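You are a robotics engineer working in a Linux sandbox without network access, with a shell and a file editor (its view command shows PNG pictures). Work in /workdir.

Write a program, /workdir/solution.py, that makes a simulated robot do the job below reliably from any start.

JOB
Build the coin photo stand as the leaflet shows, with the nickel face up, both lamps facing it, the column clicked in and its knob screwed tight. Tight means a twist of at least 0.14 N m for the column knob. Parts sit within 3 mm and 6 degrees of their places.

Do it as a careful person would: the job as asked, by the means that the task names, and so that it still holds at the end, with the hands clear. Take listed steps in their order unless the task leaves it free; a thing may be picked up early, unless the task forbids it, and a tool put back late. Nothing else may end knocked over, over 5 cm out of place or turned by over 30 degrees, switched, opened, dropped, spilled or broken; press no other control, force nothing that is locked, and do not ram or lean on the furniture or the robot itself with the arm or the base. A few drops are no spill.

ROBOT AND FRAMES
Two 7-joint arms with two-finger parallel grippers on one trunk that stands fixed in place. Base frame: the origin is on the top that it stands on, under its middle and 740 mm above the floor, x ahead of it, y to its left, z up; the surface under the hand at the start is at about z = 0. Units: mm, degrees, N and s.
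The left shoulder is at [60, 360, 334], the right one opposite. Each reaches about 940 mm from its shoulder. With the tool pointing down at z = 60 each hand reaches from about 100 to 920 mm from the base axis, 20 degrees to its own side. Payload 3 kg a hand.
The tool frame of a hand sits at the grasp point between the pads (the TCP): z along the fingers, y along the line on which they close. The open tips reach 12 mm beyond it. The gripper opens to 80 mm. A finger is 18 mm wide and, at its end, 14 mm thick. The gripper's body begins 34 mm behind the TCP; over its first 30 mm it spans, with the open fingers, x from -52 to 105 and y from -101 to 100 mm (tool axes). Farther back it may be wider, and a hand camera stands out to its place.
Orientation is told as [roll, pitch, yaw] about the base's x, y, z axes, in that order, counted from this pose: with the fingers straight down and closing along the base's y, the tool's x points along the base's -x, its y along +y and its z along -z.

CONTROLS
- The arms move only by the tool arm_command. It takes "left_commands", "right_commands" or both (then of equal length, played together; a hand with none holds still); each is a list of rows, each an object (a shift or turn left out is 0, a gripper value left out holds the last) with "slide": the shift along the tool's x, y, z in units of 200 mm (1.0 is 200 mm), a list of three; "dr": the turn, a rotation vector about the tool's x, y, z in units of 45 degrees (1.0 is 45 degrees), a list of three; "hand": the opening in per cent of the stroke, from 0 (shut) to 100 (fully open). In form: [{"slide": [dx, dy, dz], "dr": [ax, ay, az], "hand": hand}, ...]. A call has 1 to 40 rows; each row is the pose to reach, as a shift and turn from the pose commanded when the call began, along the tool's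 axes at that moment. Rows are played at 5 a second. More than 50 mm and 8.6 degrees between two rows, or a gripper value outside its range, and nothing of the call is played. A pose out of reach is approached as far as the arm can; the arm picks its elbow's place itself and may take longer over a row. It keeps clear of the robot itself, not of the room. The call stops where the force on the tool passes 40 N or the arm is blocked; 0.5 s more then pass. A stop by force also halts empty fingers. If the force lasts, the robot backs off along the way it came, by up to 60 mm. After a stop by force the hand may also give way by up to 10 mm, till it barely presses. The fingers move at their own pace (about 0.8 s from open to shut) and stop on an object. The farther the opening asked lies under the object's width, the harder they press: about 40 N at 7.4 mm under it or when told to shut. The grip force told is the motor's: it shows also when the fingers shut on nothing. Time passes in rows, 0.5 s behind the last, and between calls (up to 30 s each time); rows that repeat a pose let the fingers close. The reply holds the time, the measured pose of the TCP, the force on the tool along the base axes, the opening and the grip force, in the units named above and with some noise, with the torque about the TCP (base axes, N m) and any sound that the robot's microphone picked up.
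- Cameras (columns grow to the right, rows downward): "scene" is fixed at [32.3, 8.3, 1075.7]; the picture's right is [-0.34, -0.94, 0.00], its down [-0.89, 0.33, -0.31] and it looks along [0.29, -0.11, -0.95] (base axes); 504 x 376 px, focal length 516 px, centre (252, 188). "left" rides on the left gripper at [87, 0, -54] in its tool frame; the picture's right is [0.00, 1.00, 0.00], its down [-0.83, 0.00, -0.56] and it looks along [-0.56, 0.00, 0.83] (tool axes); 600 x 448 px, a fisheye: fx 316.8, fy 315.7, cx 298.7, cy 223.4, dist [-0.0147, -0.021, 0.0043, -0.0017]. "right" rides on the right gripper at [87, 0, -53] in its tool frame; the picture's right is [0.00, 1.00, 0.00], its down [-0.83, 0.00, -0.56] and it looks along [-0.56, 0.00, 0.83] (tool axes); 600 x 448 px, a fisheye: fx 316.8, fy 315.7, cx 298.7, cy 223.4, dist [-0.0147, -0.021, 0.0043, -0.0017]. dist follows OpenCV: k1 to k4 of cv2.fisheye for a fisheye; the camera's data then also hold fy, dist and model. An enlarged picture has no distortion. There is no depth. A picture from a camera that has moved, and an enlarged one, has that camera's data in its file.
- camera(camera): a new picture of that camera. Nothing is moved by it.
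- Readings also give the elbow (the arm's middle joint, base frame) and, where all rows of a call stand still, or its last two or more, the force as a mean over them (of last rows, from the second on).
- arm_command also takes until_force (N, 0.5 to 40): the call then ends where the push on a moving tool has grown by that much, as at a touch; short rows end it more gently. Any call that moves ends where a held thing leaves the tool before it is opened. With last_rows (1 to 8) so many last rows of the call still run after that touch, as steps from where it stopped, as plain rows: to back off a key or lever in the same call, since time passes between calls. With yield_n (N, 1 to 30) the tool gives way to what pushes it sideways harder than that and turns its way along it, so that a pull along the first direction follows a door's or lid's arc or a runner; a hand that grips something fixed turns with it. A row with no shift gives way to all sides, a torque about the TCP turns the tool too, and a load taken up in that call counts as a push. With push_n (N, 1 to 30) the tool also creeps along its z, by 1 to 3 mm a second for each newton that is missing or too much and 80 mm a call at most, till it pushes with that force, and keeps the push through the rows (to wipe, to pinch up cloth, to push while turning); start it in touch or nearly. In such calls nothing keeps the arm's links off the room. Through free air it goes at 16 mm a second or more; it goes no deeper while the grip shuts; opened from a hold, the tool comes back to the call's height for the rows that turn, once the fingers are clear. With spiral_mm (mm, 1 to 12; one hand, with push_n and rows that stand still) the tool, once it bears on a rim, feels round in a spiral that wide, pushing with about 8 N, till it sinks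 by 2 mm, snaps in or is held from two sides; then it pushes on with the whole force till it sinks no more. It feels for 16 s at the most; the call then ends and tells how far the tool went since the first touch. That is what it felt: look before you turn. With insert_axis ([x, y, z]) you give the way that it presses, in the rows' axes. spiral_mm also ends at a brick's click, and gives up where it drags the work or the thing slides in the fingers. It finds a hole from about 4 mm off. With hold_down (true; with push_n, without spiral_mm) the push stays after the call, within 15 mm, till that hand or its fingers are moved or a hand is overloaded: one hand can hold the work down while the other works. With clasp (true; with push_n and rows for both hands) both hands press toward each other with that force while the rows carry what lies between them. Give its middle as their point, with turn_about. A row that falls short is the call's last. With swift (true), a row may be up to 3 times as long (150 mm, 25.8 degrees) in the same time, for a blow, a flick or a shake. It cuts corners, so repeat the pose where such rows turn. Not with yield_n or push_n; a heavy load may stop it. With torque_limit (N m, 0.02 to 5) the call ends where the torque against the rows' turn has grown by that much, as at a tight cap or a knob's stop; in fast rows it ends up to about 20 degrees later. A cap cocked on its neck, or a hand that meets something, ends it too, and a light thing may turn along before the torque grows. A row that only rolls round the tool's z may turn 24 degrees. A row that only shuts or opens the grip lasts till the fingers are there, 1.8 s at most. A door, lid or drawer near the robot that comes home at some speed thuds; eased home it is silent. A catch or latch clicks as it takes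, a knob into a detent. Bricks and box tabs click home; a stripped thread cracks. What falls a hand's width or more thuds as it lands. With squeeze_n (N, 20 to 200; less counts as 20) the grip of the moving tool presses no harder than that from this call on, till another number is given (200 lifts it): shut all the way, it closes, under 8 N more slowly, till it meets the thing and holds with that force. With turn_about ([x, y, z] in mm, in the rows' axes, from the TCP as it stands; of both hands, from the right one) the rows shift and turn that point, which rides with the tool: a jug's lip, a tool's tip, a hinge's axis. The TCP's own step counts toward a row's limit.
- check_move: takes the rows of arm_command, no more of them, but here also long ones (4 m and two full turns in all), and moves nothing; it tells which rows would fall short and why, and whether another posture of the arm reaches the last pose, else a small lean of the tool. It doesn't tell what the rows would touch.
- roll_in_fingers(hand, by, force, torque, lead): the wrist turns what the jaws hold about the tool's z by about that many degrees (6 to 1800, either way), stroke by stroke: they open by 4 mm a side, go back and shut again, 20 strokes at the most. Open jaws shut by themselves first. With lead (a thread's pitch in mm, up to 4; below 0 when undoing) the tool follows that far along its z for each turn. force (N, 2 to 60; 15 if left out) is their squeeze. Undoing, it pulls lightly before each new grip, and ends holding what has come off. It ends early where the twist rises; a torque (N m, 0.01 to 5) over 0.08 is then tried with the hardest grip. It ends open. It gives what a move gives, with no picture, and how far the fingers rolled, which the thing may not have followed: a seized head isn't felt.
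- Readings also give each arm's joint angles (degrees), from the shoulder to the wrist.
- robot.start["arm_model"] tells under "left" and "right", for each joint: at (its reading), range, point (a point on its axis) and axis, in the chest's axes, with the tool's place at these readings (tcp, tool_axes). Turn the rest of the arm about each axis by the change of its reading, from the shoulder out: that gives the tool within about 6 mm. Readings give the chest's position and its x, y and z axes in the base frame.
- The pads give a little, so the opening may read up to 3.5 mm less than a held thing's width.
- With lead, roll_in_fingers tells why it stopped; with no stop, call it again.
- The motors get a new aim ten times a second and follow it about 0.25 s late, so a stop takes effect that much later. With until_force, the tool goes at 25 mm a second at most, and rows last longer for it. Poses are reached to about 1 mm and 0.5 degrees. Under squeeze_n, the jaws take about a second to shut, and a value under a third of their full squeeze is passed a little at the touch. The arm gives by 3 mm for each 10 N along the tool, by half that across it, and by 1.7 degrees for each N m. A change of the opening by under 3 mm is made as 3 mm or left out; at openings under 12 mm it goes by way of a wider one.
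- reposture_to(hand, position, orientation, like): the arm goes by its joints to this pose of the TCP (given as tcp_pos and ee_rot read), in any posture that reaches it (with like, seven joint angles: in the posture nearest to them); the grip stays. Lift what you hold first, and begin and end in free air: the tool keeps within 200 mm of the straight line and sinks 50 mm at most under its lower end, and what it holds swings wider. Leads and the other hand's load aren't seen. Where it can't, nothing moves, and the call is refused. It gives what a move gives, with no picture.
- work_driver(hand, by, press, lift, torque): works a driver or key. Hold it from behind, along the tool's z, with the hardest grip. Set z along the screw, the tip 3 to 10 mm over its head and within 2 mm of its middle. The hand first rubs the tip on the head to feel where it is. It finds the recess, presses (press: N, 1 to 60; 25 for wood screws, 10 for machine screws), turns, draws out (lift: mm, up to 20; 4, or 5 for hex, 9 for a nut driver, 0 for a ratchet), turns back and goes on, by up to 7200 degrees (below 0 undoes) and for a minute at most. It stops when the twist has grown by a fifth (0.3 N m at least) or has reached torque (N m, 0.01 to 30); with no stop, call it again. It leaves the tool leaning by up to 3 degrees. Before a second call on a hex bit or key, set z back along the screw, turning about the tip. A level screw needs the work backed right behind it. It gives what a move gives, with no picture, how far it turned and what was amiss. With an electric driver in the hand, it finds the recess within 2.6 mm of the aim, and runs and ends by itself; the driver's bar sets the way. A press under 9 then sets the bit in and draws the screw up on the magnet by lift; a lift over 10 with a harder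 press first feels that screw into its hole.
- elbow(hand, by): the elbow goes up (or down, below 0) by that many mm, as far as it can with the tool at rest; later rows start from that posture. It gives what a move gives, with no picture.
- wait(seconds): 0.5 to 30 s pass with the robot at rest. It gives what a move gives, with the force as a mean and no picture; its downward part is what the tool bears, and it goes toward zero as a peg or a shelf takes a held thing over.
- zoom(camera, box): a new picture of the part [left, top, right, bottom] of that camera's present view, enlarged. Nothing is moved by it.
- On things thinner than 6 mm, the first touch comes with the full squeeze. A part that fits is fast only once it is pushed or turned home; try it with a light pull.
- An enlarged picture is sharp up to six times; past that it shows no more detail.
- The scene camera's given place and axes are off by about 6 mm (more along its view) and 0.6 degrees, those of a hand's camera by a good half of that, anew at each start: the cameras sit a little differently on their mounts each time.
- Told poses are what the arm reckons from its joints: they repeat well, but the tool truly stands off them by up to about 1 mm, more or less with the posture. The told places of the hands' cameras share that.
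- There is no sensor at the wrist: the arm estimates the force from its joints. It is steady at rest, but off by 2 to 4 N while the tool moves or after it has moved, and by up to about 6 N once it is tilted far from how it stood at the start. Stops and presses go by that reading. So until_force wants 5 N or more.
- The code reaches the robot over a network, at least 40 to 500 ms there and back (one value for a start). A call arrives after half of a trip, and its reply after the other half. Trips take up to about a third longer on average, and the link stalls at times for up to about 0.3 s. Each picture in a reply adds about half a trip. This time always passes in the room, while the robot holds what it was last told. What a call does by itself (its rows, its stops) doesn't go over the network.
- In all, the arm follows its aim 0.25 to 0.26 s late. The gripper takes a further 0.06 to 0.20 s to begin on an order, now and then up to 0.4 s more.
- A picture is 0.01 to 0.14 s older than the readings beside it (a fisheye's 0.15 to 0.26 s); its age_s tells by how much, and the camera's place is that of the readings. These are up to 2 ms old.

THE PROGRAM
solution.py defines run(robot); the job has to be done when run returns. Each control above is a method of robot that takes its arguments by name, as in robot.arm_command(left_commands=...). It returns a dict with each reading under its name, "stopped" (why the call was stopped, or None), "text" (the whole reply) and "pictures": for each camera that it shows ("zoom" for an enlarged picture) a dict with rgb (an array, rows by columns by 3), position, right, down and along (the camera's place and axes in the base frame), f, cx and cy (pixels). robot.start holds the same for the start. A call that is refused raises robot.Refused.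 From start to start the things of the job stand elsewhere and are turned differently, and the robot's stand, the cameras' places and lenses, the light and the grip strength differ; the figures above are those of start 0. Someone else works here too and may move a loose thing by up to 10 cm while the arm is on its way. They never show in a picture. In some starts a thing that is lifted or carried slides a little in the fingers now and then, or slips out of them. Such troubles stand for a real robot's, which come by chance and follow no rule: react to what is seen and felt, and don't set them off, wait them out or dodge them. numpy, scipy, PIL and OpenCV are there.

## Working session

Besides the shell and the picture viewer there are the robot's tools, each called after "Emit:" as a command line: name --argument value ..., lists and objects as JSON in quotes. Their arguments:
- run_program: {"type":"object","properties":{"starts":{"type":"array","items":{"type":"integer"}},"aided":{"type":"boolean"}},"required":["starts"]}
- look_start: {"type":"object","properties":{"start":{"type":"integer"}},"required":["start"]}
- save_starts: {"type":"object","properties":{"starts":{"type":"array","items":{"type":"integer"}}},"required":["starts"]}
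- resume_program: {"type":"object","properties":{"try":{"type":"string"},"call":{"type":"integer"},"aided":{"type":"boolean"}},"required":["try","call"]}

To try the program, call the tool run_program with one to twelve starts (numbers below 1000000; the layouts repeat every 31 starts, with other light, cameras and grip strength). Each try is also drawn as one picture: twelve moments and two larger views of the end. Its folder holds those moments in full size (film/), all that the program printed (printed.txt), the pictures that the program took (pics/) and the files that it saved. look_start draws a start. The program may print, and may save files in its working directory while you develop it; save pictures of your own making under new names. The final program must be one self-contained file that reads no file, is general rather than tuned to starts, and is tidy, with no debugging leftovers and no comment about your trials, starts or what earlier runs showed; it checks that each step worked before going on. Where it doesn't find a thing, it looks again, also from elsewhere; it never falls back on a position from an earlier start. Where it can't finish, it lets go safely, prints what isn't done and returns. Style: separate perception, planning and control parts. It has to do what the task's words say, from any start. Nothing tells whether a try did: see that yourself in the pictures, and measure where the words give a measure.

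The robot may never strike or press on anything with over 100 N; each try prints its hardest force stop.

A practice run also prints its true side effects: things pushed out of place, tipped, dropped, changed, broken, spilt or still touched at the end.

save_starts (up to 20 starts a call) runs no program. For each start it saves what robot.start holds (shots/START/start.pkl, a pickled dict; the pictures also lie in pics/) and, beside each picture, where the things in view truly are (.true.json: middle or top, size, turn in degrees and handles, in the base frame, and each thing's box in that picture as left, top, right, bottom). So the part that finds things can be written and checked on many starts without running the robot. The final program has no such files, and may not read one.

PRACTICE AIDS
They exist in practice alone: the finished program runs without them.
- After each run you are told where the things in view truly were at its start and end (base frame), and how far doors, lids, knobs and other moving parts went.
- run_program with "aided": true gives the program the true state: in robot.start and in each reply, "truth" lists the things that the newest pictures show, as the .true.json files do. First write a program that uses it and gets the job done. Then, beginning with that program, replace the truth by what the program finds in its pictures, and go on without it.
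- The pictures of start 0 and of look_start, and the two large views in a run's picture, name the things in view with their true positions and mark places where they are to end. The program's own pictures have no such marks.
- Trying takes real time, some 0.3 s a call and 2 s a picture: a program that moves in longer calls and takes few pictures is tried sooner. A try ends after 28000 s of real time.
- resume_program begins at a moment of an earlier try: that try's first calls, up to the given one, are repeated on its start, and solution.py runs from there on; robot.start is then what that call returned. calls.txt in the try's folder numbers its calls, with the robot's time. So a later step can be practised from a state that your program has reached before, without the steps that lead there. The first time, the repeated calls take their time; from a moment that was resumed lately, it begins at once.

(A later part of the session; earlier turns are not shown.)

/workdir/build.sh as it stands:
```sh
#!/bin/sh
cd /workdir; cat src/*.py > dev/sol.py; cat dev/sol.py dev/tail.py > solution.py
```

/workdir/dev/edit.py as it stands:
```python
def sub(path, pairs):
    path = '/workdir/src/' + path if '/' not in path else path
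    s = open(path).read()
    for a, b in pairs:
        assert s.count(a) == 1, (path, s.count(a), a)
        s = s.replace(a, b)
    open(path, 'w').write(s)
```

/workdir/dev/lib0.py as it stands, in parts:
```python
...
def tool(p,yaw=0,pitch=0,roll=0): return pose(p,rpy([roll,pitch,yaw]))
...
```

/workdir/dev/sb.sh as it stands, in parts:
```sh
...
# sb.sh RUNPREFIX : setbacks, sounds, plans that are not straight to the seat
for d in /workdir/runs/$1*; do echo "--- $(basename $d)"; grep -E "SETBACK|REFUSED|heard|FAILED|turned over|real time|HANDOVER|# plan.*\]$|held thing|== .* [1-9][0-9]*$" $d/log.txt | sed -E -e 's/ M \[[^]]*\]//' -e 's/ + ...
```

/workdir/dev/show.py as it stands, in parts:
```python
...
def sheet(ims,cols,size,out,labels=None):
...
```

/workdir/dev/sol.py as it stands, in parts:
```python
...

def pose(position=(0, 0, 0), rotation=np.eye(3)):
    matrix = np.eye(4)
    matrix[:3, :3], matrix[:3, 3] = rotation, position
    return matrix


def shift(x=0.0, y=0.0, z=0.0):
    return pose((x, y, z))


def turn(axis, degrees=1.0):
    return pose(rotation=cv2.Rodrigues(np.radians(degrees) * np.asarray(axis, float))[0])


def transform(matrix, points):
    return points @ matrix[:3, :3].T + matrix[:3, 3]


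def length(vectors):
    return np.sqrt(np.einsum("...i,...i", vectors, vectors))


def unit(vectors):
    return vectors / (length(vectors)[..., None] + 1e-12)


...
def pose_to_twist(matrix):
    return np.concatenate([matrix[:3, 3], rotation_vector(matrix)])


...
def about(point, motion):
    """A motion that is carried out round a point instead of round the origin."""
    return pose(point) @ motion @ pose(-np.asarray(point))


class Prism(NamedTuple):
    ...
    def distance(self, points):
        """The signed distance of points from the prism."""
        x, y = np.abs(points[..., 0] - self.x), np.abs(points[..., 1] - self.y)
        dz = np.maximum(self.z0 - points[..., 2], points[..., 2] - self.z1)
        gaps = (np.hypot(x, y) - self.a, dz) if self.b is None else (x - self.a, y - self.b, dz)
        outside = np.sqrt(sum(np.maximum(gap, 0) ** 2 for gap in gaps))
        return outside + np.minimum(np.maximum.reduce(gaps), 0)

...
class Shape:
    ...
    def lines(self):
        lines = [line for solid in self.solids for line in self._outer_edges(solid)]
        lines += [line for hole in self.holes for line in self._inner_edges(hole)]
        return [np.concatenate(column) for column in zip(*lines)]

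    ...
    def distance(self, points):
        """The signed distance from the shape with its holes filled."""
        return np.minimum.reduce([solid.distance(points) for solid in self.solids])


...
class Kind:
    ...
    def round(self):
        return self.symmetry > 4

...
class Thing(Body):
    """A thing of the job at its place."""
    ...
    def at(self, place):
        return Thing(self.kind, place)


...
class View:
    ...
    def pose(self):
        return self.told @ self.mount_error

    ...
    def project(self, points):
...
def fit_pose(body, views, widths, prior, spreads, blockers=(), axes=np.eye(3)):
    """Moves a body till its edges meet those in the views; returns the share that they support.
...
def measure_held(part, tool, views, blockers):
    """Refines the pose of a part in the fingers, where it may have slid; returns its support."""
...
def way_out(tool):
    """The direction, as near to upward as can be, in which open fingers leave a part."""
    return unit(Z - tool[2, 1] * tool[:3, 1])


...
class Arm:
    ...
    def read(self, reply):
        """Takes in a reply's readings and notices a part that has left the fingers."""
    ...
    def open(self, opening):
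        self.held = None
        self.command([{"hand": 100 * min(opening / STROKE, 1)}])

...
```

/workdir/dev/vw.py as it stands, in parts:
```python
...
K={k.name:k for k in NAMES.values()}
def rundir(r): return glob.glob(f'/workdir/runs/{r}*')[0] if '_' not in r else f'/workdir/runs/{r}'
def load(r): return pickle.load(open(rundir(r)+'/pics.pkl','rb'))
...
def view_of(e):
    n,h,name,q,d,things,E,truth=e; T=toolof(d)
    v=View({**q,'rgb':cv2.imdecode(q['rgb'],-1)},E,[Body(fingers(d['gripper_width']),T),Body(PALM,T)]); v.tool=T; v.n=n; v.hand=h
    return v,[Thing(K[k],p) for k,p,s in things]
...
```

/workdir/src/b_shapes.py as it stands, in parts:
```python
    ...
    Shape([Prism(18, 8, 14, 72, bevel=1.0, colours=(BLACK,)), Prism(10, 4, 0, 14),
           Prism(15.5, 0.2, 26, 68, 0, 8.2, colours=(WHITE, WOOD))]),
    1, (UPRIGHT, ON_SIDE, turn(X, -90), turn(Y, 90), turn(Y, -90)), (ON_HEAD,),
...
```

View /workdir/dev/m.png

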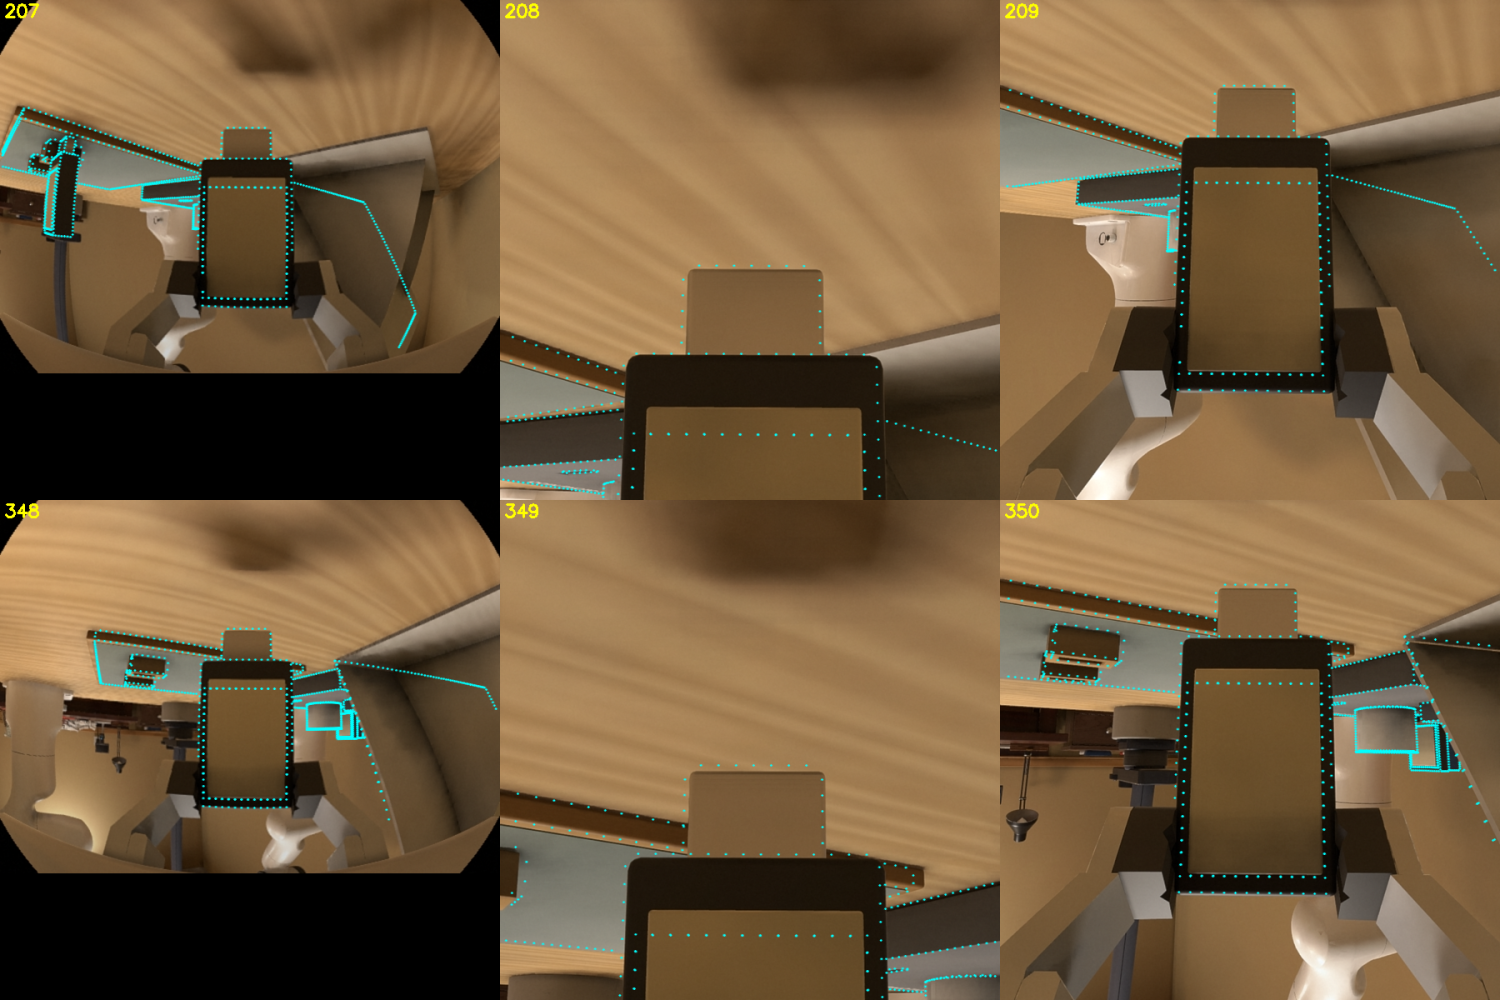

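```bash
cd /workdir/dev; export OMP_NUM_THREADS=1; cat > t24.py <<'E'
# rectified lamp faces from many views
from vw import *
ims=[]
for r in sys.argv[1:]:
    P=load(r)
    for e in P:
        if e[2]!='zoom': continue
        ths=[Thing(K[k],p) for k,p,s in e[5] if k=='lamp']
        if not ths: continue
        q=e[3]; eye=np.array(q['position']); al=np.array(q['along'])
        for t in ths:
            d=eye-t.centre
            if unit(d)@t.pose[:3,1]>0.8 and length(d)<200 and -unit(d)@al>0.985:
                v,_=view_of(e)
                s=fit_pose(t,[v],(2,1.2,.7),t.pose,(2,2,2,.3,.3,.3))
                xs,zs=np.meshgrid(np.arange(-24,24,.2),np.arange(78,-4,-.2))
                pts=transform(t.pose,np.stack([xs,xs*0+8.2,zs],-1).reshape(-1,3))
                px=v.project(pts).reshape(*xs.shape,2).astype(np.float32)
                im=cv2.remap(v.rgb,px,None,cv2.INTER_LINEAR)
                for z in (14,20,26,68,72): cv2.line(im,(0,int((78-z)*5)),(20,int((78-z)*5)),(0,255,255),1)
                for x in (-18,-15.5,15.5,18): cv2.line(im,(int((x+24)*5),0),(int((x+24)*5),20),(0,255,255),1)
                cv2.putText(im,f'{r[-2:]}:{e[0]} {s:.2f}',(5,400),0,.5,(255,255,0),1); ims.append(im)
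                g=np.log(im.astype(float).mean(2)+10); col=g[:,90:150].mean(1); row=g[120:220].mean(0)
                dz=np.abs(np.diff(col)); dx=np.abs(np.diff(row))
                pk=lambda d,a,b:(a+np.argmax(d[a:b])+.5)
                print(r,e[0],round(s,2),'top %.1f bottom %.1f bodytop %.1f bodybottom %.1f left %.1f right %.1f'%(78-pk(dz,42,70)/5,78-pk(dz,230,305)/5,78-pk(dz,15,40)/5,78-pk(dz,308,340)/5,pk(dx,37,60)/5-24,pk(dx,180,204)/5-24))
sheet(ims[:12],6,(240,410),'m.png')
E
python t24.py 029_start35 029_start42 029_start38 026_start0 026_start9 2>&1 | tail -40
```

```text
029_start35 198 0.74 top 67.9 bottom 22.1 bodytop 72.5 bodybottom 14.5 left -14.1 right 15.5
029_start35 208 0.55 top 69.5 bottom 21.9 bodytop 74.9 bodybottom 14.5 left -14.7 right 14.7
029_start35 209 0.65 top 68.1 bottom 21.9 bodytop 71.9 bodybottom 14.5 left -14.7 right 14.9
029_start35 339 0.75 top 67.9 bottom 22.1 bodytop 72.5 bodybottom 14.7 left -14.1 right 15.5
029_start35 349 0.38 top 69.5 bottom 24.5 bodytop 74.9 bodybottom 11.1 left -14.9 right 14.9
029_start35 350 0.64 top 68.1 bottom 21.9 bodytop 71.9 bodybottom 14.7 left -14.7 right 15.1
```

```bash
cd /workdir; export OMP_NUM_THREADS=1; sed -i 's/Prism(15.5, 0.2, 26, 68, 0, 8.2/Prism(15, 0.2, 22, 68, 0, 8.2/' src/b_shapes.py; ./build.sh; cd dev; cat common.py | head -30; cat > t25.py <<'E'
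# replay the first in-hand measurement of each lamp hold
from vw import *
for r in sys.argv[2:]:
    P=load(r); lines=open(rundir(r)+'/log.txt').read().split('\n')
    idx={e[0]:i for i,e in enumerate(P)}
    for i,l in enumerate(lines):
        if '# held' in l:
            n=int(lines[i-1].split()[0]); es=[P[idx[n]]]+[P[idx[m]] for m in (n+1,n+2) if m in idx]
            vs=[view_of(e) for e in es]; th=vs[0][1]; T=vs[0][0].tool
            part=min([t for t in th if t.kind.seats],key=lambda t:t.distance(T[:3,3]+4*T[:3,2]))
            if part.kind.name!=sys.argv[1]: continue
            before=inverse(T)@part.pose
            s=measure_held(part,T,[v for v,_ in vs],[t.bulk for t in th if t is not part])
            eye=unit(transform(inverse(part.pose),vs[0][0].pose[:3,3])-part.shape.centre)
            print(r[4:],n,'w%.0f'%es[0][4]['gripper_width'],'eye',np.round(eye,1),l.strip()[7:].replace('  ',' '),'->',round(s,2),np.round(pose_to_twist(inverse(T)@part.pose@inverse(before)),1))
E
python t25.py lamp 029_start35 029_start42 029_start38 029_start41 026_start0 026_start9
```

```text
import sys,pickle,json,glob,time,os
sys.path.insert(0,'/workdir/dev')
from sol import *
import sol
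from show import sheet
np.set_printoptions(suppress=True,precision=2,linewidth=200)
NAMES={'photo stand base':BASE,'coin stage':STAGE,'nickel capsule':CAPSULE,'diffuser tube':TUBE,'plug-in lamp':LAMP,'height spacer':SPACER,'camera arm':ARM,'macro camera':CAMERA,'square column':COLUMN,'column knob':KNOB,'photo stand leaflet':LEAFLET,'stage parts board':STAGE_BOARD,'camera parts board':CAMERA_BOARD}
def truth_of(s):
    out={}
    for f in glob.glob(f'/workdir/shots/{s}/pics/*.true.json'):
        t=json.load(open(f)); t=t if isinstance(t,list) else t['things']
        for e in t:
            if e['name'] in NAMES: out[(e['name'],tuple(e['centre']))]=e
    return list(out.values())
def draw(view,bodies,blockers=(),col=(0,255,255),im=None,k=1):
    im=cv2.resize(view.rgb,None,fx=k,fy=k,interpolation=cv2.INTER_CUBIC) if im is None else im
    for b in bodies:
        P,_=view.edge_points(b,[o for o in blockers if o is not b])
        for u,v in view.project(transform(b.pose,P)): cv2.circle(im,(int(((u+.5)*k-.5)*16),int(((v+.5)*k-.5)*16)),12,col,-1,cv2.LINE_AA,4)
    return im
def survey(s):
    D=pickle.load(open(f'/workdir/runs/008_start{s}/data.pkl','rb')); E={h:np.eye(4) for h in('left','right')}; V=[]
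    for h,n,p,T,q in D:
        if n=='wide': v=View(p,E[h],[Body(fingers(80),T),Body(PALM,T)]); v.hand=h; V.append(v)
    return V,E
STARTS=(0,1,2,3,4,5,6,8,9,10,12,13)
start35 207 w35 eye [0.  1.  0.1] 0.52 [ 5.63 -1.09 -2.59 -1.25 -7.78 0.69] -> 0.86 [-0.8  0.6  0.9  0.  -0.1 -0. ]
start35 250 w36 eye [0.  0.8 0.7] 0.59 [ 0.3 -0.31 -0.13 0.4 -1.  -0.26] -> 0.74 [-0.   0.1  0.1  0.9 -0.8  0.1]
start35 255 w36 eye [0.  0.8 0.7] 0.61 [ 0.22 0.53 0.28 0.2  0.11 -0.16] -> 0.75 [-0.7  1.1  0.9  1.   0.7  0.5]
start35 287 w35 eye [ 0.   0.4 -0.9] 0.63 [-3.35 0.94 2.45 -0.14 -1.06 0.19] -> 0.84 [-2.4  1.   1.5 -0.  -0.5  0.1]
start35 318 w36 eye [-0.   0.5  0.9] 0.63 [-0.54 0.32 0.06 0.19 0.54 -0.14] -> 0.8 [-1.6  0.2  0.8  0.1  0.1 -0.2]
start35 348 w35 eye [0.  1.  0.1] 0.55 [ 12.07 -0.63 -5.54 -1.04 -14.48 -0. ] -> 0.85 [-1.2  0.5  1.  -0.  -0.   0. ]
start35 402 w35 eye [-0.   0.9  0.4] 0.66 [-1.65 -0.72 0.71 -0.41 1.68 -0.21] -> 0.82 [-2.2  0.   1.3 -0.2  0.5  0.2]
start35 430 w35 eye [-0.   0.3  0.9] 0.67 [-2.46 -0.21 1.04 -0.44 -0.19 -0.34] -> 0.82 [-2.7  0.4  1.3  0.1 -0.2  0.3]
start35 462 w36 eye [-0.  -0.8  0.6] 0.8 [-0.45 -0.12 0.56 -0.03 -0.02 -0.02] -> 0.8 [-0.4 -0.1  0.6 -0.  -0.  -0. ]
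start35 467 w36 eye [-0.  -0.8  0.6] 0.82 [-0.03 0.31 -0.28 0.06 -0.03 -0.02] -> 0.82 [-0.   0.3 -0.3  0.1 -0.  -0. ]
start42 212 w36 eye [ 0.  -0.7  0.7] 0.82 [-0.5 -0.12 1.02 0.01 -0.87 -0.19] -> 0.82 [-0.5 -0.1  1.   0.  -0.9 -0.2]
start42 217 w36 eye [ 0.  -0.7  0.7] 0.82 [-0.14 0.1  0.17 -0.05 0.41 -0.05] -> 0.82 [-0.1  0.1  0.2 -0.   0.4 -0.1]
start42 225 w36 eye [ 0.  -0.7  0.7] 0.74 [-0.01 -0.05 -0.13 0.06 -0.85 0.06] -> 0.74 [-0.  -0.  -0.1  0.1 -0.9  0.1]
start42 333 w16 eye [0.1 0.  1. ] 0.79 [-0.2  0.4  0.11 0.37 -3.48 0.43] -> 0.79 [-0.2  0.4  0.1  0.4 -3.5  0.4]
start42 338 w16 eye [0.1 0.  1. ] 0.75 [-0.25 0.11 0.55 0.06 -0.16 0.06] -> 0.75 [-0.3  0.2  0.6  0.1 -0.2  0.1]
start42 346 w16 eye [0.1 0.  1. ] 0.82 [ 2.04 0.  -1.84 0.06 0.14 0.03] -> 0.81 [ 2.3  0.  -1.9  0.1  0.   0. ]
start42 351 w16 eye [0.1 0.  1. ] 0.81 [ 1.92 -0.14 -1.34 0.51 -0.04 -0.04] -> 0.8 [ 2.1 -0.2 -1.4  0.5 -0.1  0.1]
start42 356 w16 eye [0.1 0.  1. ] 0.78 [-0.88 0.09 0.72 0.15 -0.45 -0.08] -> 0.78 [-0.8  0.1  0.6  0.2 -0.4  0. ]
start42 361 w16 eye [0.2 0.  1. ] 0.66 [-4.66 0.63 2.53 0.09 -0.59 -0.24] -> 0.65 [-4.2  0.5  2.3  0.1 -0.6 -0.5]
start42 369 w16 eye [0.2 0.  1. ] 0.72 [ 3.54 0.26 -1.87 0.03 -0.05 0.17] -> 0.72 [ 3.6  0.3 -1.9  0.  -0.1  0.2]
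start42 374 w16 eye [0.1 0.  1. ] 0.78 [ 0.18 -0.3 -1.45 0.12 0.3 -0.04] -> 0.78 [ 0.1 -0.3 -1.4  0.1  0.3 -0.1]
start42 379 w16 eye [0.1 0.  1. ] 0.76 [ 0.74 0.1 -0.3  0.12 -0.2 -0.03] -> 0.75 [ 0.7  0.1 -0.2  0.1 -0.2 -0.1]
start42 384 w16 eye [0.1 0.  1. ] 0.74 [-0.19 0.1 -1.17 -0.13 -0.61 -0.13] -> 0.74 [-0.1  0.1 -1.2 -0.1 -0.6 -0.1]
start42 389 w16 eye [0.1 0.  1. ] 0.76 [ 0.88 -0.04 -0.51 0.12 0.23 0.07] -> 0.76 [ 0.9 -0.1 -0.5  0.1  0.2  0. ]
start42 394 w16 eye [0.1 0.  1. ] 0.74 [ 0.09 0.63 -1.06 -0.09 -0.55 0.26] -> 0.75 [ 0.1  0.6 -1.1 -0.1 -0.6  0.3]
start42 399 w16 eye [0.1 0.  1. ] 0.75 [ 0.26 -0.05 -0.19 0.03 -0.07 0.06] -> 0.75 [ 0.3 -0.1 -0.2  0.  -0.1  0.1]
start42 404 w16 eye [0.2 0.  1. ] 0.71 [-0.33 0.26 -1.02 0.01 -0.77 0.14] -> 0.7 [-0.3  0.3 -1.   0.  -0.8  0.1]
start42 409 w16 eye [0.1 0.  1. ] 0.75 [-0.03 -0.02 -0.53 -0.08 0.02 0.06] -> 0.75 [-0.  -0.  -0.5 -0.1  0.   0.1]
start42 574 w16 eye [-1.  0.  0.] 0.77 [ 0.01 0.25 1.16 0.22 -0.75 0.06] -> 0.77 [-0.1  0.2  1.2  0.2 -0.6  0.1]
start42 605 w36 eye [-0.  -0.8  0.6] 0.77 [-0.28 0.55 0.41 0.01 -0.62 -0.16] -> 0.77 [-0.3  0.5  0.4  0.  -0.6 -0.2]
start42 610 w36 eye [-0.  -0.8  0.6] 0.8 [ 0.14 -0.4  0.18 0.13 0.07 -0.04] -> 0.8 [ 0.1 -0.4  0.2  0.1  0.1 -0. ]
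start38 235 w36 eye [ 0.  -0.9  0.5] 0.77 [-0.08 -0.83 -0.42 -0.1 -1.7  0.22] -> 0.77 [-0.1 -0.8 -0.4 -0.1 -1.7  0.2]
start38 240 w36 eye [ 0.  -0.9  0.4] 0.85 [-1.44 0.17 0.09 0.04 2.82 0.16] -> 0.85 [-1.4  0.2  0.1  0.   2.8  0.2]
start38 278 w16 eye [0.2 0.  1. ] 0.85 [-1.09 -0.18 0.22 -0.05 0.7 -0.01] -> 0.85 [-1.1 -0.2  0.2 -0.   0.7 -0. ]
start38 306 w36 eye [ 0.  -0.8  0.6] 0.73 [ 0.27 -0.12 -0.59 -0.03 -0.44 0.01] -> 0.73 [ 0.3 -0.1 -0.6 -0.  -0.4  0. ]
start38 311 w36 eye [ 0.  -0.8  0.6] 0.77 [ 0.1  0.11 0.12 -0.06 -0.04 -0.08] -> 0.77 [ 0.1  0.1  0.1 -0.1 -0.  -0.1]
start41 210 w35 eye [0.  0.3 1. ] 0.67 [-3.27 -0.69 2.18 0.83 -1.24 -0.02] -> 0.82 [-2.5 -0.6  1.7  1.  -0.9 -0. ]
start41 238 w36 eye [ 0.  -0.8  0.6] 0.83 [ 0.01 -0.71 -0.38 -0.34 -0.64 0.17] -> 0.83 [ 0.  -0.7 -0.4 -0.3 -0.6  0.2]
start41 243 w36 eye [ 0.  -0.8  0.6] 0.82 [-0.61 -0.18 0.  0.02 0.53 0.06] -> 0.82 [-0.6 -0.2  0.   0.   0.5  0.1]
start41 285 w36 eye [0.  0.7 0.7] 0.59 [ 1.4 -0.63 0.25 0.15 -1.59 0.44] -> 0.75 [ 0.5 -1.2  0.9 -0.7 -1.  -0.2]
start41 290 w36 eye [0.  0.7 0.7] 0.62 [ 0.12 -0.34 0.08 0.13 0.15 0.29] -> 0.79 [-0.8 -0.9  0.8 -0.7  0.7 -0.4]
start41 715 w16 eye [-0.3 -0.   1. ] 0.82 [-1.94 -1.54 1.42 -0.48 0.39 0.49] -> 0.83 [-1.9 -1.5  1.4 -0.5  0.4  0.5]
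start41 750 w36 eye [ 0.  -1.   0.2] 0.86 [ 1.31 -0.62 -1.07 -0.37 -1.43 0.18] -> 0.86 [ 1.3 -0.6 -1.1 -0.4 -1.4  0.2]
start41 755 w36 eye [ 0.  -1.   0.2] 0.83 [ 0.  0.08 0.02 -0.08 -0.3  0.03] -> 0.83 [ 0.   0.1  0.  -0.1 -0.3  0. ]
start41 763 w36 eye [ 0.  -1.   0.2] 0.81 [-0.59 0.09 0.28 0.04 -0.28 -0. ] -> 0.81 [-0.6  0.1  0.3  0.  -0.3 -0. ]
start0 234 w16 eye [-0.7  0.  -0.7] 0.73 [-0.46 0.54 0.47 -0.05 0.41 -0.24] -> 0.73 [-0.5  0.5  0.5 -0.   0.4 -0.2]
start0 263 w15 eye [-0.9 -0.   0.3] 0.6 [ -3.12 -0.26  3.24  0.21 -15.24 -0.01] -> 0.57 [ -0.6  -0.5   1.6   0.1 -17.7   0.2]
start0 348 w16 eye [-0.3  0.  -1. ] 0.8 [-1.23 -0.02 1.12 -0.02 -0.  -0.18] -> 0.8 [-1.2 -0.   1.1 -0.  -0.  -0.2]
start0 376 w16 eye [-0.3 -0.   1. ] 0.78 [-0.74 0.04 0.96 -0.03 -0.25 -0.09] -> 0.78 [-0.8  0.   0.9  0.  -0.1 -0.1]
start0 407 w36 eye [0.  0.7 0.7] 0.63 [-0.18 -0.17 0.33 -0.03 -0.94 0.04] -> 0.8 [-0.1 -0.1  0.3 -0.  -0.9  0.1]
start0 412 w36 eye [0.  0.8 0.7] 0.61 [-0.65 0.59 0.27 -0.03 0.55 -0.05] -> 0.79 [-0.4  0.7  0.2  0.2  0.5  0.1]
start0 445 w16 eye [-0.7  0.   0.7] 0.79 [-0.29 0.36 0.21 -0.1 -0.64 0.12] -> 0.78 [-0.4  0.3  0.2 -0.1 -0.6  0.2]
start0 450 w16 eye [-0.8  0.   0.7] 0.8 [ 0.12 -0.32 0.12 -0.16 0.08 0.03] -> 0.79 [ 0.1 -0.3  0.1 -0.2  0.1  0.1]
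start9 289 w35 eye [-0.  -1.   0.1] 0.85 [ 3.46 0.22 3.08 0.31 0.2 -0.18] -> 0.85 [ 3.5  0.2  3.1  0.3  0.2 -0.2]
start9 338 w36 eye [-0.   0.7  0.7] 0.63 [ 0.71 0.28 -0.94 0.08 -0.81 -0.04] -> 0.8 [ 0.4  0.4 -0.7  0.3 -0.6  0.1]
start9 343 w36 eye [-0.   0.7  0.7] 0.62 [ 0.39 -0.11 -0.28 -0.12 0.11 -0.15] -> 0.79 [ 0.2  0.  -0.1  0.   0.3 -0. ]
start9 383 w35 eye [ 0.  -0.9  0.3] 0.83 [ 0.05 0.2  0.27 -0.04 0.96 0.17] -> 0.83 [ 0.   0.2  0.3 -0.   1.   0.2]
start9 420 w35 eye [ 0.  -0.3  0.9] 0.78 [-0.79 -0.74 0.13 -0.1  0.04 0.07] -> 0.78 [-0.8 -0.7  0.1 -0.1  0.   0.1]
start9 452 w36 eye [0.  0.8 0.7] 0.62 [ 1.17 -0.09 -0.14 -0.15 -1.54 0.07] -> 0.75 [ 0.1 -0.3  0.6 -0.4 -0.8 -0.1]
start9 457 w36 eye [0.  0.8 0.6] 0.64 [-0.09 -0.16 -0.25 0.01 -0.04 0.01] -> 0.77 [-1.6 -0.5  0.7 -0.5  1.  -0.3]
```

```bash
cd /workdir/dev; export OMP_NUM_THREADS=1; sed -n '/^25[3-9] /,/^275 /p' ../runs/026_start0/log.txt | head -24 | cut -c1-170; sed -n '/^28[0-9] /,/^302 /p' ../runs/026_start9/log.txt | head -26| cut -c1-170; python vw.py 026_start0 263 265 272; cp m.png m2.png; python vw.py 026_start9 289 291 298; python -c "
import cv2,numpy as np
cv2.imwrite('m.png',cv2.resize(np.vstack([cv2.imread('m2.png'),cv2.imread('m.png')]),None,fx=.8,fy=.8))"
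```

```text
253 camera
   # inspect 0.85 [-0.64 -1.18  1.18]
255 t346 arm_ r commands=1 [ 583.1 -303.8   48.9] [  2.  45. -59.] w 28.9 g 0.1 F [-2.4 -0.2  0.4] M [-0.06 -0.16 -0.15]   
256 t347 arm_ r commands=5 il_force=10 [ 583.5 -303.4   25. ] [  2.  45. -59.] w 28.9 g 0.0 F [-2.9  0.7  0.2] M [ 0.01 -0.1  -0.21]   
257 t349 arm_ r commands=4 queeze_n=60 [ 583.5 -303.4   24.9] [  3.  45. -58.] w 16.0 g 40.3 F [-3.1  0.5  0.1] M [ 0.01 -0.09 -0.23]   
258 t351 arm_ r commands=7 [ 583.5 -303.3   54.6] [  3.  45. -58.] w 15.0 g 39.3 F [-3.4 -0.3 -0.8] M [ 0.   -0.17 -0.34]   
259 t352 arm_ r commands=2 [ 583.7 -303.6   83.2] [  2.  46. -58.] w 15.0 g 40.4 F [-2.9  0.7 -0.9] M [-0.05 -0.19 -0.26]   
260 t355 repo r  [ 579.4 -295.    87.9] [46. -1. 30.] q [-10,33,6,112,36,68,-59] w 15.0 g 40.0 F [-3.3  0.1 -0.9] M [ 0.01 -0.26 -0.13] dq0  
261 t358 repo r  [ 573.8 -286.1   91.7] [  1. -45. 120.] q [-10,32,8,114,35,67,-146] w 15.0 g 40.1 F [-3.4 -0.4  0.5] M [ 0.   -0.27 -0.26] dq1  
263 camera
   # held 0.6 [ -3.12  -0.26   3.24   0.21 -15.24  -0.01]
266 t361 arm_ r commands=5 [ 576.2 -290.1   70. ] [  0. -30. 120.] w 15.0 g 40.1 F [-1.9  0.5  0.2] M [-0.06 -0.21 -0.05]   
   # miss [-0.31 -0.23 -0.  ]
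267 t363 arm_ r commands=6 il_force=9 [ 576.3 -290.    68.4] [  0. -30. 120.] w 15.0 g 40.0 F [-2.1  0.6  0.7] M [-0.07 -0.2  -0.12]  STOP 
   # down [ 0.33 -0.39  3.42 -0.16 -0.3  -0.2 ]
269 t365 arm_ r commands=1 [ 576.3 -290.    68.3] [  1. -30. 120.] w 28.9 g 0.1 F [-1.4  0.9  0.6] M [-0.13 -0.17 -0.08]   
270 t366 arm_ r commands=5 [ 576.2 -290.    93.2] [  1. -30. 120.] w 28.9 g 0.0 F [-1.7  0.1  0.3] M [-0.08 -0.07 -0.05]   
271 t367 arm_ r commands=1 [ 576.8 -289.8  123.2] [  1. -30. 120.] w 28.9 g 0.0 F [-1.8  0.5  0.1] M [-0.1  -0.16 -0.21]   
   # == lamp 2
272 t370 repo r  [ 564.7 -288.6  148.3] [ -0. -12.  60.] q [6,9,2,140,22,25,-72] w 28.9 g 0.0 F [-0.5 -0.2  1.8] M [-0.09  0.05  0.01] dq1  
274 camera
   # inspect 0.16 [-1.21  0.95 -0.  ]
   # SETBACK the lamp is not where it was
   # == lamp 3
281 t482 arm_ l commands=2 [309.1 482.2  42.5] [  0.  45. 109.] w 49.2 g 0.1 F [ 0.2 -1.1 -0.7] M [0.16 0.15 0.21]   
282 t484 arm_ l commands=5 il_force=10 [309.  482.5  17.7] [  0.  45. 109.] w 49.2 g 0.0 F [ 1.3 -0.1  1.1] M [0.34 0.03 0.12]   
283 t485 arm_ l commands=4 queeze_n=60 [309.4 482.2  18. ] [  0.  45. 109.] w 35.1 g 36.6 F [ 0.8 -0.3  0.9] M [ 0.27 -0.04  0.1 ]   
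284 t488 arm_ l commands=7 [309.2 482.5  48.2] [  0.  45. 109.] w 35.1 g 37.3 F [-0.4 -0.5 -2.8] M [-0.1  -0.02  0.16]   
285 t489 arm_ l commands=2 [309.1 482.1  78.1] [  0.  45. 109.] w 35.1 g 36.4 F [ 0.2 -0.3 -1.7] M [0.02 0.22 0.1 ]   
286 t492 repo l  [457.5 436.5  90.3] [-46.  -3. -21.] q [-19,21,-4,133,37,67,-74] w 35.1 g 36.8 F [-1.3  1.6 -2. ] M [0.01 0.   0.23] dq1  
287 t495 repo l  [558.8 324.9  94.3] [  -0.  -45. -149.] q [-2,36,-1,104,19,82,-163] w 35.1 g 37.1 F [-1.9  1.6 -1.3] M [ 0.13 -0.05  0.17] dq0  
289 camera
   # held 0.85 [ 3.46  0.22  3.08  0.31  0.2  -0.18]
292 t499 arm_ l commands=4 [558.9 324.7  75.9] [   0.  -45. -150.] w 35.1 g 36.1 F [-1.3  1.   0.3] M [ 0.34 -0.02  0.03]   
   # miss [-0.45  0.41 -0.  ]
293 t501 arm_ l commands=7 il_force=9 [559.4 325.2  71.5] [   0.  -45. -150.] w 35.1 g 36.7 F [ 0.3  0.  -1.4] M [0.22 0.16 0.09]  STOP 
   # down [-0.28  0.16  0.27 -0.   -0.06 -0.21]
295 t503 arm_ l commands=1 [558.5 324.7  71.5] [   0.  -45. -150.] w 49.2 g 0.0 F [-0.4 -0.5 -0.5] M [0.35 0.04 0.02]   
296 t505 arm_ l commands=6 [558.7 324.7  96.5] [   0.  -45. -150.] w 49.2 g 0.0 F [-0.2  0.7 -1.5] M [0.13 0.08 0.01]   
297 t506 arm_ l commands=1 [558.8 324.7 126.4] [   0.  -45. -150.] w 49.2 g 0.0 F [-1.2 -1.4 -1.7] M [0.36 0.08 0.01]   
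   # == lamp 1
298 t508 repo l  [555.6 328.7 207.7] [   0.  -12. -120.] q [5,4,-4,132,14,50,-129] w 49.2 g 0.1 F [ 1.4  0.5 -0.5] M [0.1  0.37 0.07] dq2  
299 t509 repo l  [555.1 328.5 147.7] [   0.  -12. -120.] q [5,11,-3,134,17,42,-132] w 49.2 g 0.1 F [ 0.5 -0.1  0.8] M [0.09 0.13 0.14] dq2  
301 camera
   # inspect 0.25 [-5.98 -0.76 -0.  ]
   # SETBACK the lamp is not where it was
   # == lamp 2
303 t513 repo l  [554.6 328.3 239.6] [   0.  -12. -120.] q [14,1,-13,131,13,55,-128] w 49.2 g 0.1 F [ 1.2  0.7 -0.6] M [0.1  0.27 0.07] dq5  
304 t514 repo l  [590.5 389.6 218.3] [   0.  -12. -120.] q [9,9,-16,124,15,56,-136] w 49.2 g 0.1 F [ 0.  -0.6 -0.5] M [0.1  0.15 0.15] dq4  
306 cameraTraceback (most recent call last):
  File "/workdir/dev/vw.py", line 13, in <module>
    v,th=view_of(P[n]); im=v.rgb.copy() if raw else draw(v,th,th)
                 ~^^^
KeyError: 272
Traceback (most recent call last):
  File "/workdir/dev/vw.py", line 13, in <module>
    v,th=view_of(P[n]); im=v.rgb.copy() if raw else draw(v,th,th)
                 ~^^^
KeyError: 298
```

```bash
cd /workdir/dev; export OMP_NUM_THREADS=1; python vw.py 026_start0 253 263 265; cp m.png m2.png; python vw.py 026_start9 289 291 301; python -c "
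import cv2,numpy as np
cv2.imwrite('m.png',cv2.resize(np.vstack([cv2.imread('m2.png'),cv2.imread('m.png')]),None,fx=.8,fy=.8))"
```

```text
(no output)
```

View /workdir/dev/m.png

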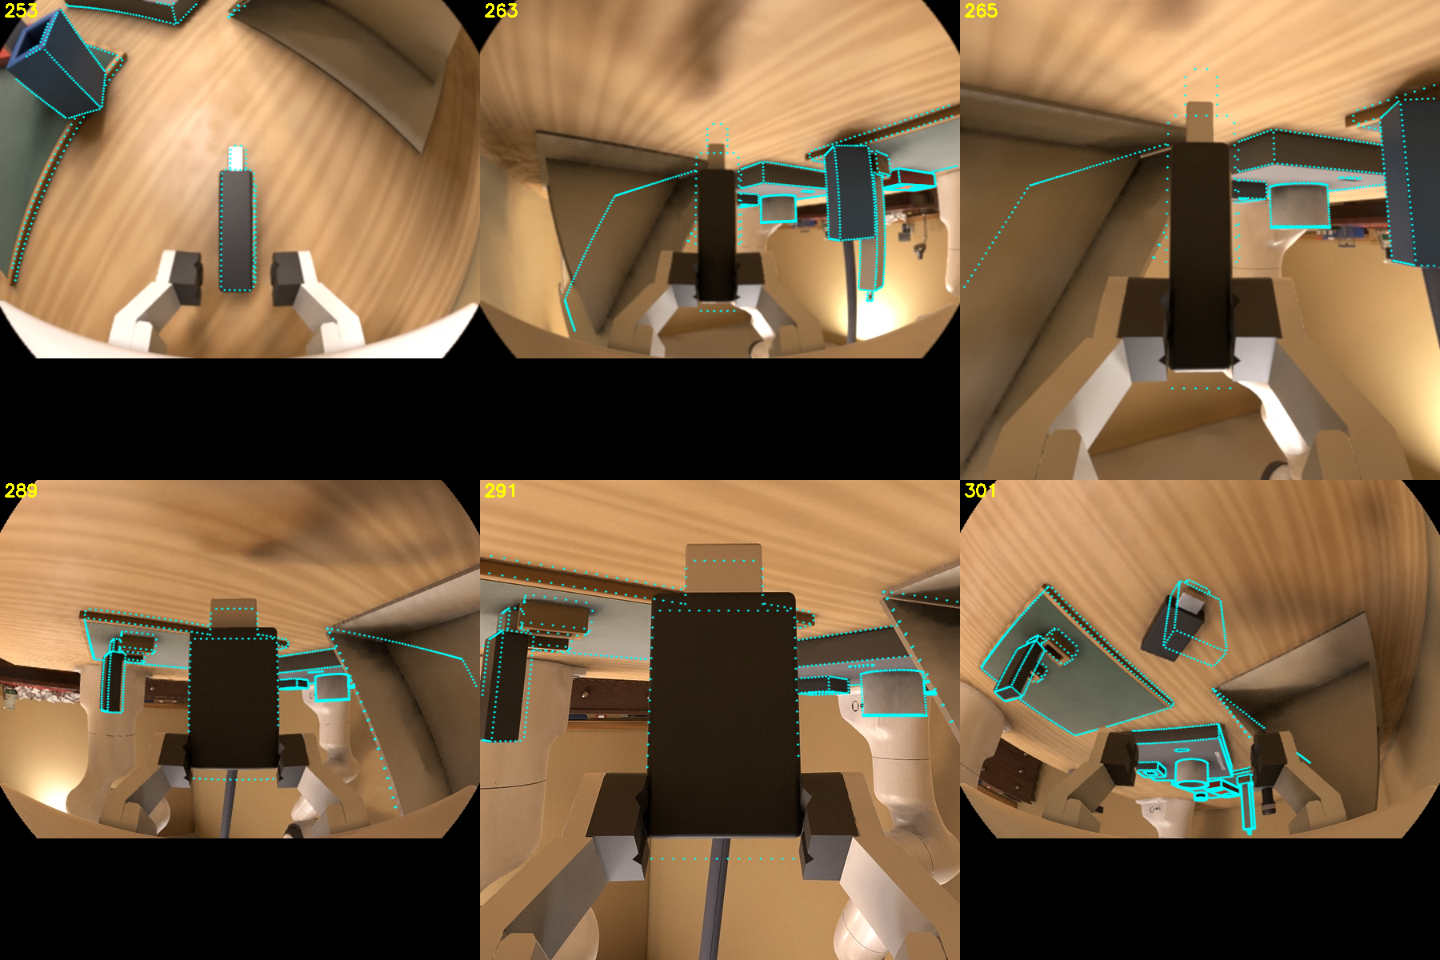

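```bash
cd /workdir/dev; export OMP_NUM_THREADS=1; cat > t26.py <<'E'
from vw import *
r,n=sys.argv[1],int(sys.argv[2])
P=load(r); idx={e[0]:i for i,e in enumerate(P)}
es=[P[idx[m]] for m in (n,n+1,n+2) if m in idx]
vs=[view_of(e) for e in es]; th=vs[0][1]; T=vs[0][0].tool; views=[v for v,_ in vs]
part=min([t for t in th if t.kind.seats],key=lambda t:t.distance(T[:3,3]+4*T[:3,2])); bl=[t.bulk for t in th if t is not part]
axes=T[:3,:3]; exp=part.pose
for slid in (0,5,10):
  for tipped in (0,8,-8,18,-18,30,-30,42,-42):
    trial=part.at(pose(-slid*way_out(T))@about(T[:3,3],turn(axes[:,1],tipped))@exp)
    s=fit_pose(trial,views,(3,2,1.2,.7,.45),trial.pose,(2,1,2,.7,3,.7),bl,axes)
    if s>.45: print(slid,tipped,round(s,2),np.round(pose_to_twist(inverse(T)@trial.pose@inverse(exp)@T),1))
E
python t26.py 026_start0 263; echo; python t26.py 026_start9 289; grep -h "# held" ../runs/02[469]*/log.txt | sed -e 's/[][]/ /g' | awk '{s=$3; t=sqrt($4*$4+$6*$6); r=($8<0?-$8:$8); if (t>3.5||r>4||s<0.55) print}'
```

```text
0 -8 0.56 [ -4.5  -0.4   3.3   0.1 -12.7   0.1]
0 -18 0.58 [ -4.9  -0.4   1.6   0.1 -17.7   0.1]
0 30 0.49 [-2.4 -2.3 -6.1 -0.1 13.7  0.4]
0 -30 0.53 [ -0.4  -0.4  -0.3   0.1 -26.    0.1]
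5 -18 0.57 [ -0.6  -0.5   1.6   0.1 -17.7   0.2]
5 -30 0.55 [  1.5  -0.4   3.9   0.2 -25.    0.1]
10 -30 0.53 [  3.   -0.3   4.4   0.2 -27.6  -0. ]
10 -42 0.49 [  8.4  -0.6   8.8  -1.1 -48.5   0.1]

0 0 0.85 [ 3.5  0.2  3.1  0.3  0.2 -0.2]
0 8 0.85 [ 2.9  0.2  3.3  0.3  1.2 -0.2]
0 18 0.73 [ 0.5  0.1  4.5  0.1  7.8 -0.1]
0 30 0.5 [-1.2  0.4  4.4 -0.5 20.2  1.2]
5 0 0.85 [ 3.5  0.2  3.1  0.3  0.2 -0.2]
5 8 0.85 [ 3.   0.2  3.3  0.3  1.2 -0.2]
5 -8 0.84 [ 4.   0.2  2.9  0.3 -0.8 -0.2]
5 18 0.73 [ 0.5  0.1  4.5  0.1  7.8 -0.1]
5 30 0.51 [-1.2  0.4  4.4 -0.5 20.   1.2]
10 0 0.85 [ 3.5  0.2  3.1  0.3  0.1 -0.2]
10 -8 0.84 [ 4.   0.2  2.9  0.3 -0.9 -0.2]
10 -18 0.81 [ 4.8  0.2  2.6  0.3 -2.3 -0.2]
   # held 0.84  -1.53 -0.49  4.11 -0.02  1.68 -0.01 
   # held 0.61   0.99 -0.49  8.89 -0.59 -0.82  0.21 
   # held 0.65  -4.46  0.1   5.29  0.13  9.56  0.06 
   # held 0.53   2.22 -0.05 -0.51 -0.86 -4.15  0.6  
   # held 0.74  -0.43  0.41 -0.2   0.5  14.    1.29 
   # held 0.6   -3.12  -0.26   3.24   0.21 -15.24  -0.01 
   # held 0.71  -4.02  0.17  2.7   0.01 -0.01  0.03 
   # held 0.41  -0.91  0.47  2.15 -0.37 11.62  0.26 
   # held 0.85   3.46  0.22  3.08  0.31  0.2  -0.18 
   # held 0.52   5.63 -1.09 -2.59 -1.25 -7.78  0.69 
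   # held 0.63  -3.35  0.94  2.45 -0.14 -1.06  0.19 
   # held 0.55   12.07  -0.63  -5.54  -1.04 -14.48  -0.   
   # held 0.29   2.27 -0.77 -2.29  1.22 -2.   -0.27 
   # held 0.67  -3.27 -0.69  2.18  0.83 -1.24 -0.02 
   # held 0.66  -4.66  0.63  2.53  0.09 -0.59 -0.24 
   # held 0.72   3.54  0.26 -1.87  0.03 -0.05  0.17 
```

```bash
cd /workdir/dev; export OMP_NUM_THREADS=1; cat > t26.py <<'E'
from vw import *
r,n=sys.argv[1],int(sys.argv[2])
P=load(r); idx={e[0]:i for i,e in enumerate(P)}
es=[P[idx[m]] for m in (n,n+1,n+2) if m in idx]
vs=[view_of(e) for e in es]; th=vs[0][1]; T=vs[0][0].tool; views=[v for v,_ in vs]
part=min([t for t in th if t.kind.seats],key=lambda t:t.distance(T[:3,3]+4*T[:3,2])); bl=[t.bulk for t in th if t is not part]
axes=T[:3,:3]; exp=part.pose; out=[]; t0=time.time()
for dx,dz,tipped in itertools.product((-14,-7,0,7,14),(-7,0,7,14),(0,10,-10,20,-20,32,-32)):
    trial=part.at(T@shift(dx,0,dz)@turn(Y,tipped)@inverse(T)@exp)
    s=fit_pose(trial,views,(3,2,1.2,.7,.45),trial.pose,(3,1,3,.7,4,.7),bl,axes)
    out.append((s,dx,dz,tipped,np.round(pose_to_twist(inverse(T)@trial.pose@inverse(exp)@T),1)))
print(part.kind.name,(time.time()-t0)/len(out))
for o in sorted(out,key=lambda o:-o[0])[:4]: print(round(o[0],2),*o[1:])
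E
python t26.py 026_start0 263; for r in ../runs/02[469]*; do grep -B1 "# held" $r/log.txt | sed -e 's/[][]/ /g' | awk -v r=$(basename $r) '/camera/{n=$1} /held/{s=$3; t=sqrt($4*$4+$6*$6); q=($8<0?-$8:$8); if (t>5||q>4||s<0.55) print r,n,$0}'; done
```

```text
lamp 0.03175452266420637
0.77 -14 7 0 [-13.1  -0.4   9.5   0.2  -1.7   0.1]
0.77 -7 7 0 [-13.1  -0.4   9.4   0.2  -1.5   0.1]
0.77 -14 14 0 [-14.4  -0.4  11.4   0.1  -0.8   0.1]
0.77 -14 7 -10 [-12.7  -0.3   9.1   0.2  -3.1   0.1]
024_start14 244    # held 0.61   0.99 -0.49  8.89 -0.59 -0.82  0.21 
024_start2 223    # held 0.65  -4.46  0.1   5.29  0.13  9.56  0.06 
024_start4 211    # held 0.53   2.22 -0.05 -0.51 -0.86 -4.15  0.6  
024_start4 462    # held 0.74  -0.43  0.41 -0.2   0.5  14.    1.29 
026_start0 263    # held 0.6   -3.12  -0.26   3.24   0.21 -15.24  -0.01 
026_start9 161    # held 0.41  -0.91  0.47  2.15 -0.37 11.62  0.26 
029_start35 207    # held 0.52   5.63 -1.09 -2.59 -1.25 -7.78  0.69 
029_start35 348    # held 0.55   12.07  -0.63  -5.54  -1.04 -14.48  -0.   
029_start35 589    # held 0.29   2.27 -0.77 -2.29  1.22 -2.   -0.27 
029_start42 361    # held 0.66  -4.66  0.63  2.53  0.09 -0.59 -0.24 
```

```bash
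cd /workdir/dev; export OMP_NUM_THREADS=1; python - <<'E'
from edit import sub
sub('e_track',[('''    axes, expected, tried = tool[:3, :3], part.pose, []
    for slid, tipped in ((0, 0), (4, 0), (9, 0), (15, 0), (2, 8), (2, -8), (3, 18), (3, -18)):
        trial = part.at(pose(-slid * way_out(tool)) @ about(tool[:3, 3], turn(axes[:, 1], tipped)) @ expected)
        support = fit_pose(trial, views, (2, 1.2, 0.7, 0.45), trial.pose, (2, 1, 2, 0.7, 3, 0.7), blockers, axes)
''','''    slides = [pose(way * turn(Y, heading)[:3, 2]) for way in (4, 9, 15) for heading in range(-80, 81, 40)]
    swings = [shift(z=2) @ turn(Y, angle) for angle in (0, 8, -8, 18, -18)]
    tried = []
    for slip, sway in ((np.eye(4), 1.2), *((slide, 1.2) for slide in slides), *((swing, 3) for swing in swings)):
        trial = part.at(tool @ slip @ inverse(tool) @ part.pose)
        spreads = (2, 1, 2, 0.7, sway, 0.7)
        support = fit_pose(trial, views, (2, 1.2, 0.7, 0.45), trial.pose, spreads, blockers, tool[:3, :3])
''')])
E
cat edit.py; cd ..; ./build.sh; cd dev; cat > t25.py <<'E'
# replay the in-hand measurements; print those that differ
from vw import *
import re
for r in sys.argv[1:]:
    P=load(r); lines=open(rundir(r)+'/log.txt').read().split('\n')
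    idx={e[0]:i for i,e in enumerate(P)}; cnt=0
    for i,l in enumerate(lines):
        if '# held' in l:
            n=int(lines[i-1].split()[0]); es=[P[idx[n]]]+[P[idx[m]] for m in (n+1,n+2) if m in idx]
            vs=[view_of(e) for e in es]; th=vs[0][1]; T=vs[0][0].tool
            part=min([t for t in th if t.kind.seats],key=lambda t:t.distance(T[:3,3]+4*T[:3,2])+100*(length(t.centre-T[:3,3])>70))
            before=inverse(T)@part.pose
            s=measure_held(part,T,[v for v,_ in vs],[t.bulk for t in th if t is not part]); cnt+=1
            old=np.array([float(x) for x in re.findall(r'-?\d+\.?\d*',l)]); new=pose_to_twist(inverse(T)@part.pose@inverse(before))
            if np.abs(old[1:]-new).max()>1.5 or s<0.55:
                eye=unit(transform(inverse(part.pose),vs[0][0].pose[:3,3])-part.shape.centre)
                print(r,n,part.kind.name,'eye',np.round(eye,1),np.round(old,1),'->',round(s,2),np.round(new,1),flush=True)
    print(r,cnt)
E
ls ../runs/024_start14 ../runs/026_start9; timeout 570 python t25.py 026_start0 026_start9 024_start14 024_start2 024_start4 029_start35 029_start42 029_start41 029_start43
```

```text
def sub(path, pairs):
    path = '/workdir/src/' + path if '/' not in path else path
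    s = open(path).read()
    for a, b in pairs:
        assert s.count(a) == 1, (path, s.count(a), a)
        s = s.replace(a, b)
    open(path, 'w').write(s)
../runs/024_start14:
calls.txt
film.png
log.txt
printed.txt
solution.py
world.pkl

../runs/026_start9:
calls.txt
film
film.png
log.txt
pics.pkl
printed.txt
solution.py
world.pkl
026_start0 263 lamp eye [-0.9 -0.   0.3] [  0.6  -3.1  -0.3   3.2   0.2 -15.2  -0. ] -> 0.57 [ -0.6  -0.5   1.6   0.1 -17.7   0.2]
026_start0 28
026_start9 161 nickel capsule eye [-1.   0.  -0.1] [ 0.4 -0.9  0.5  2.2 -0.4 11.6  0.3] -> 0.41 [-0.9  0.5  2.1 -0.4 11.6  0.3]
026_start9 457 lamp eye [0.  0.8 0.6] [ 0.6 -0.1 -0.2 -0.2  0.  -0.   0. ] -> 0.77 [-1.6 -0.5  0.7 -0.5  1.  -0.3]
026_start9 25Traceback (most recent call last):
  File "<stdin>", line 2, in <module>
  File "/workdir/dev/edit.py", line 3, in sub
    s = open(path).read()
        ~~~~^^^^^^
FileNotFoundError: [Errno 2] No such file or directory: '/workdir/src/e_track'
Traceback (most recent call last):
  File "/workdir/dev/t25.py", line 5, in <module>
    P=load(r); lines=open(rundir(r)+'/log.txt').read().split('\n')
  File "/workdir/dev/vw.py", line 4, in load
    def load(r): return pickle.load(open(rundir(r)+'/pics.pkl','rb'))
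                                    ~~~~^^^^^^^^^^^^^^^^^^^^^^^^^^^^
FileNotFoundError: [Errno 2] No such file or directory: '/workdir/runs/024_start14/pics.pkl'
```

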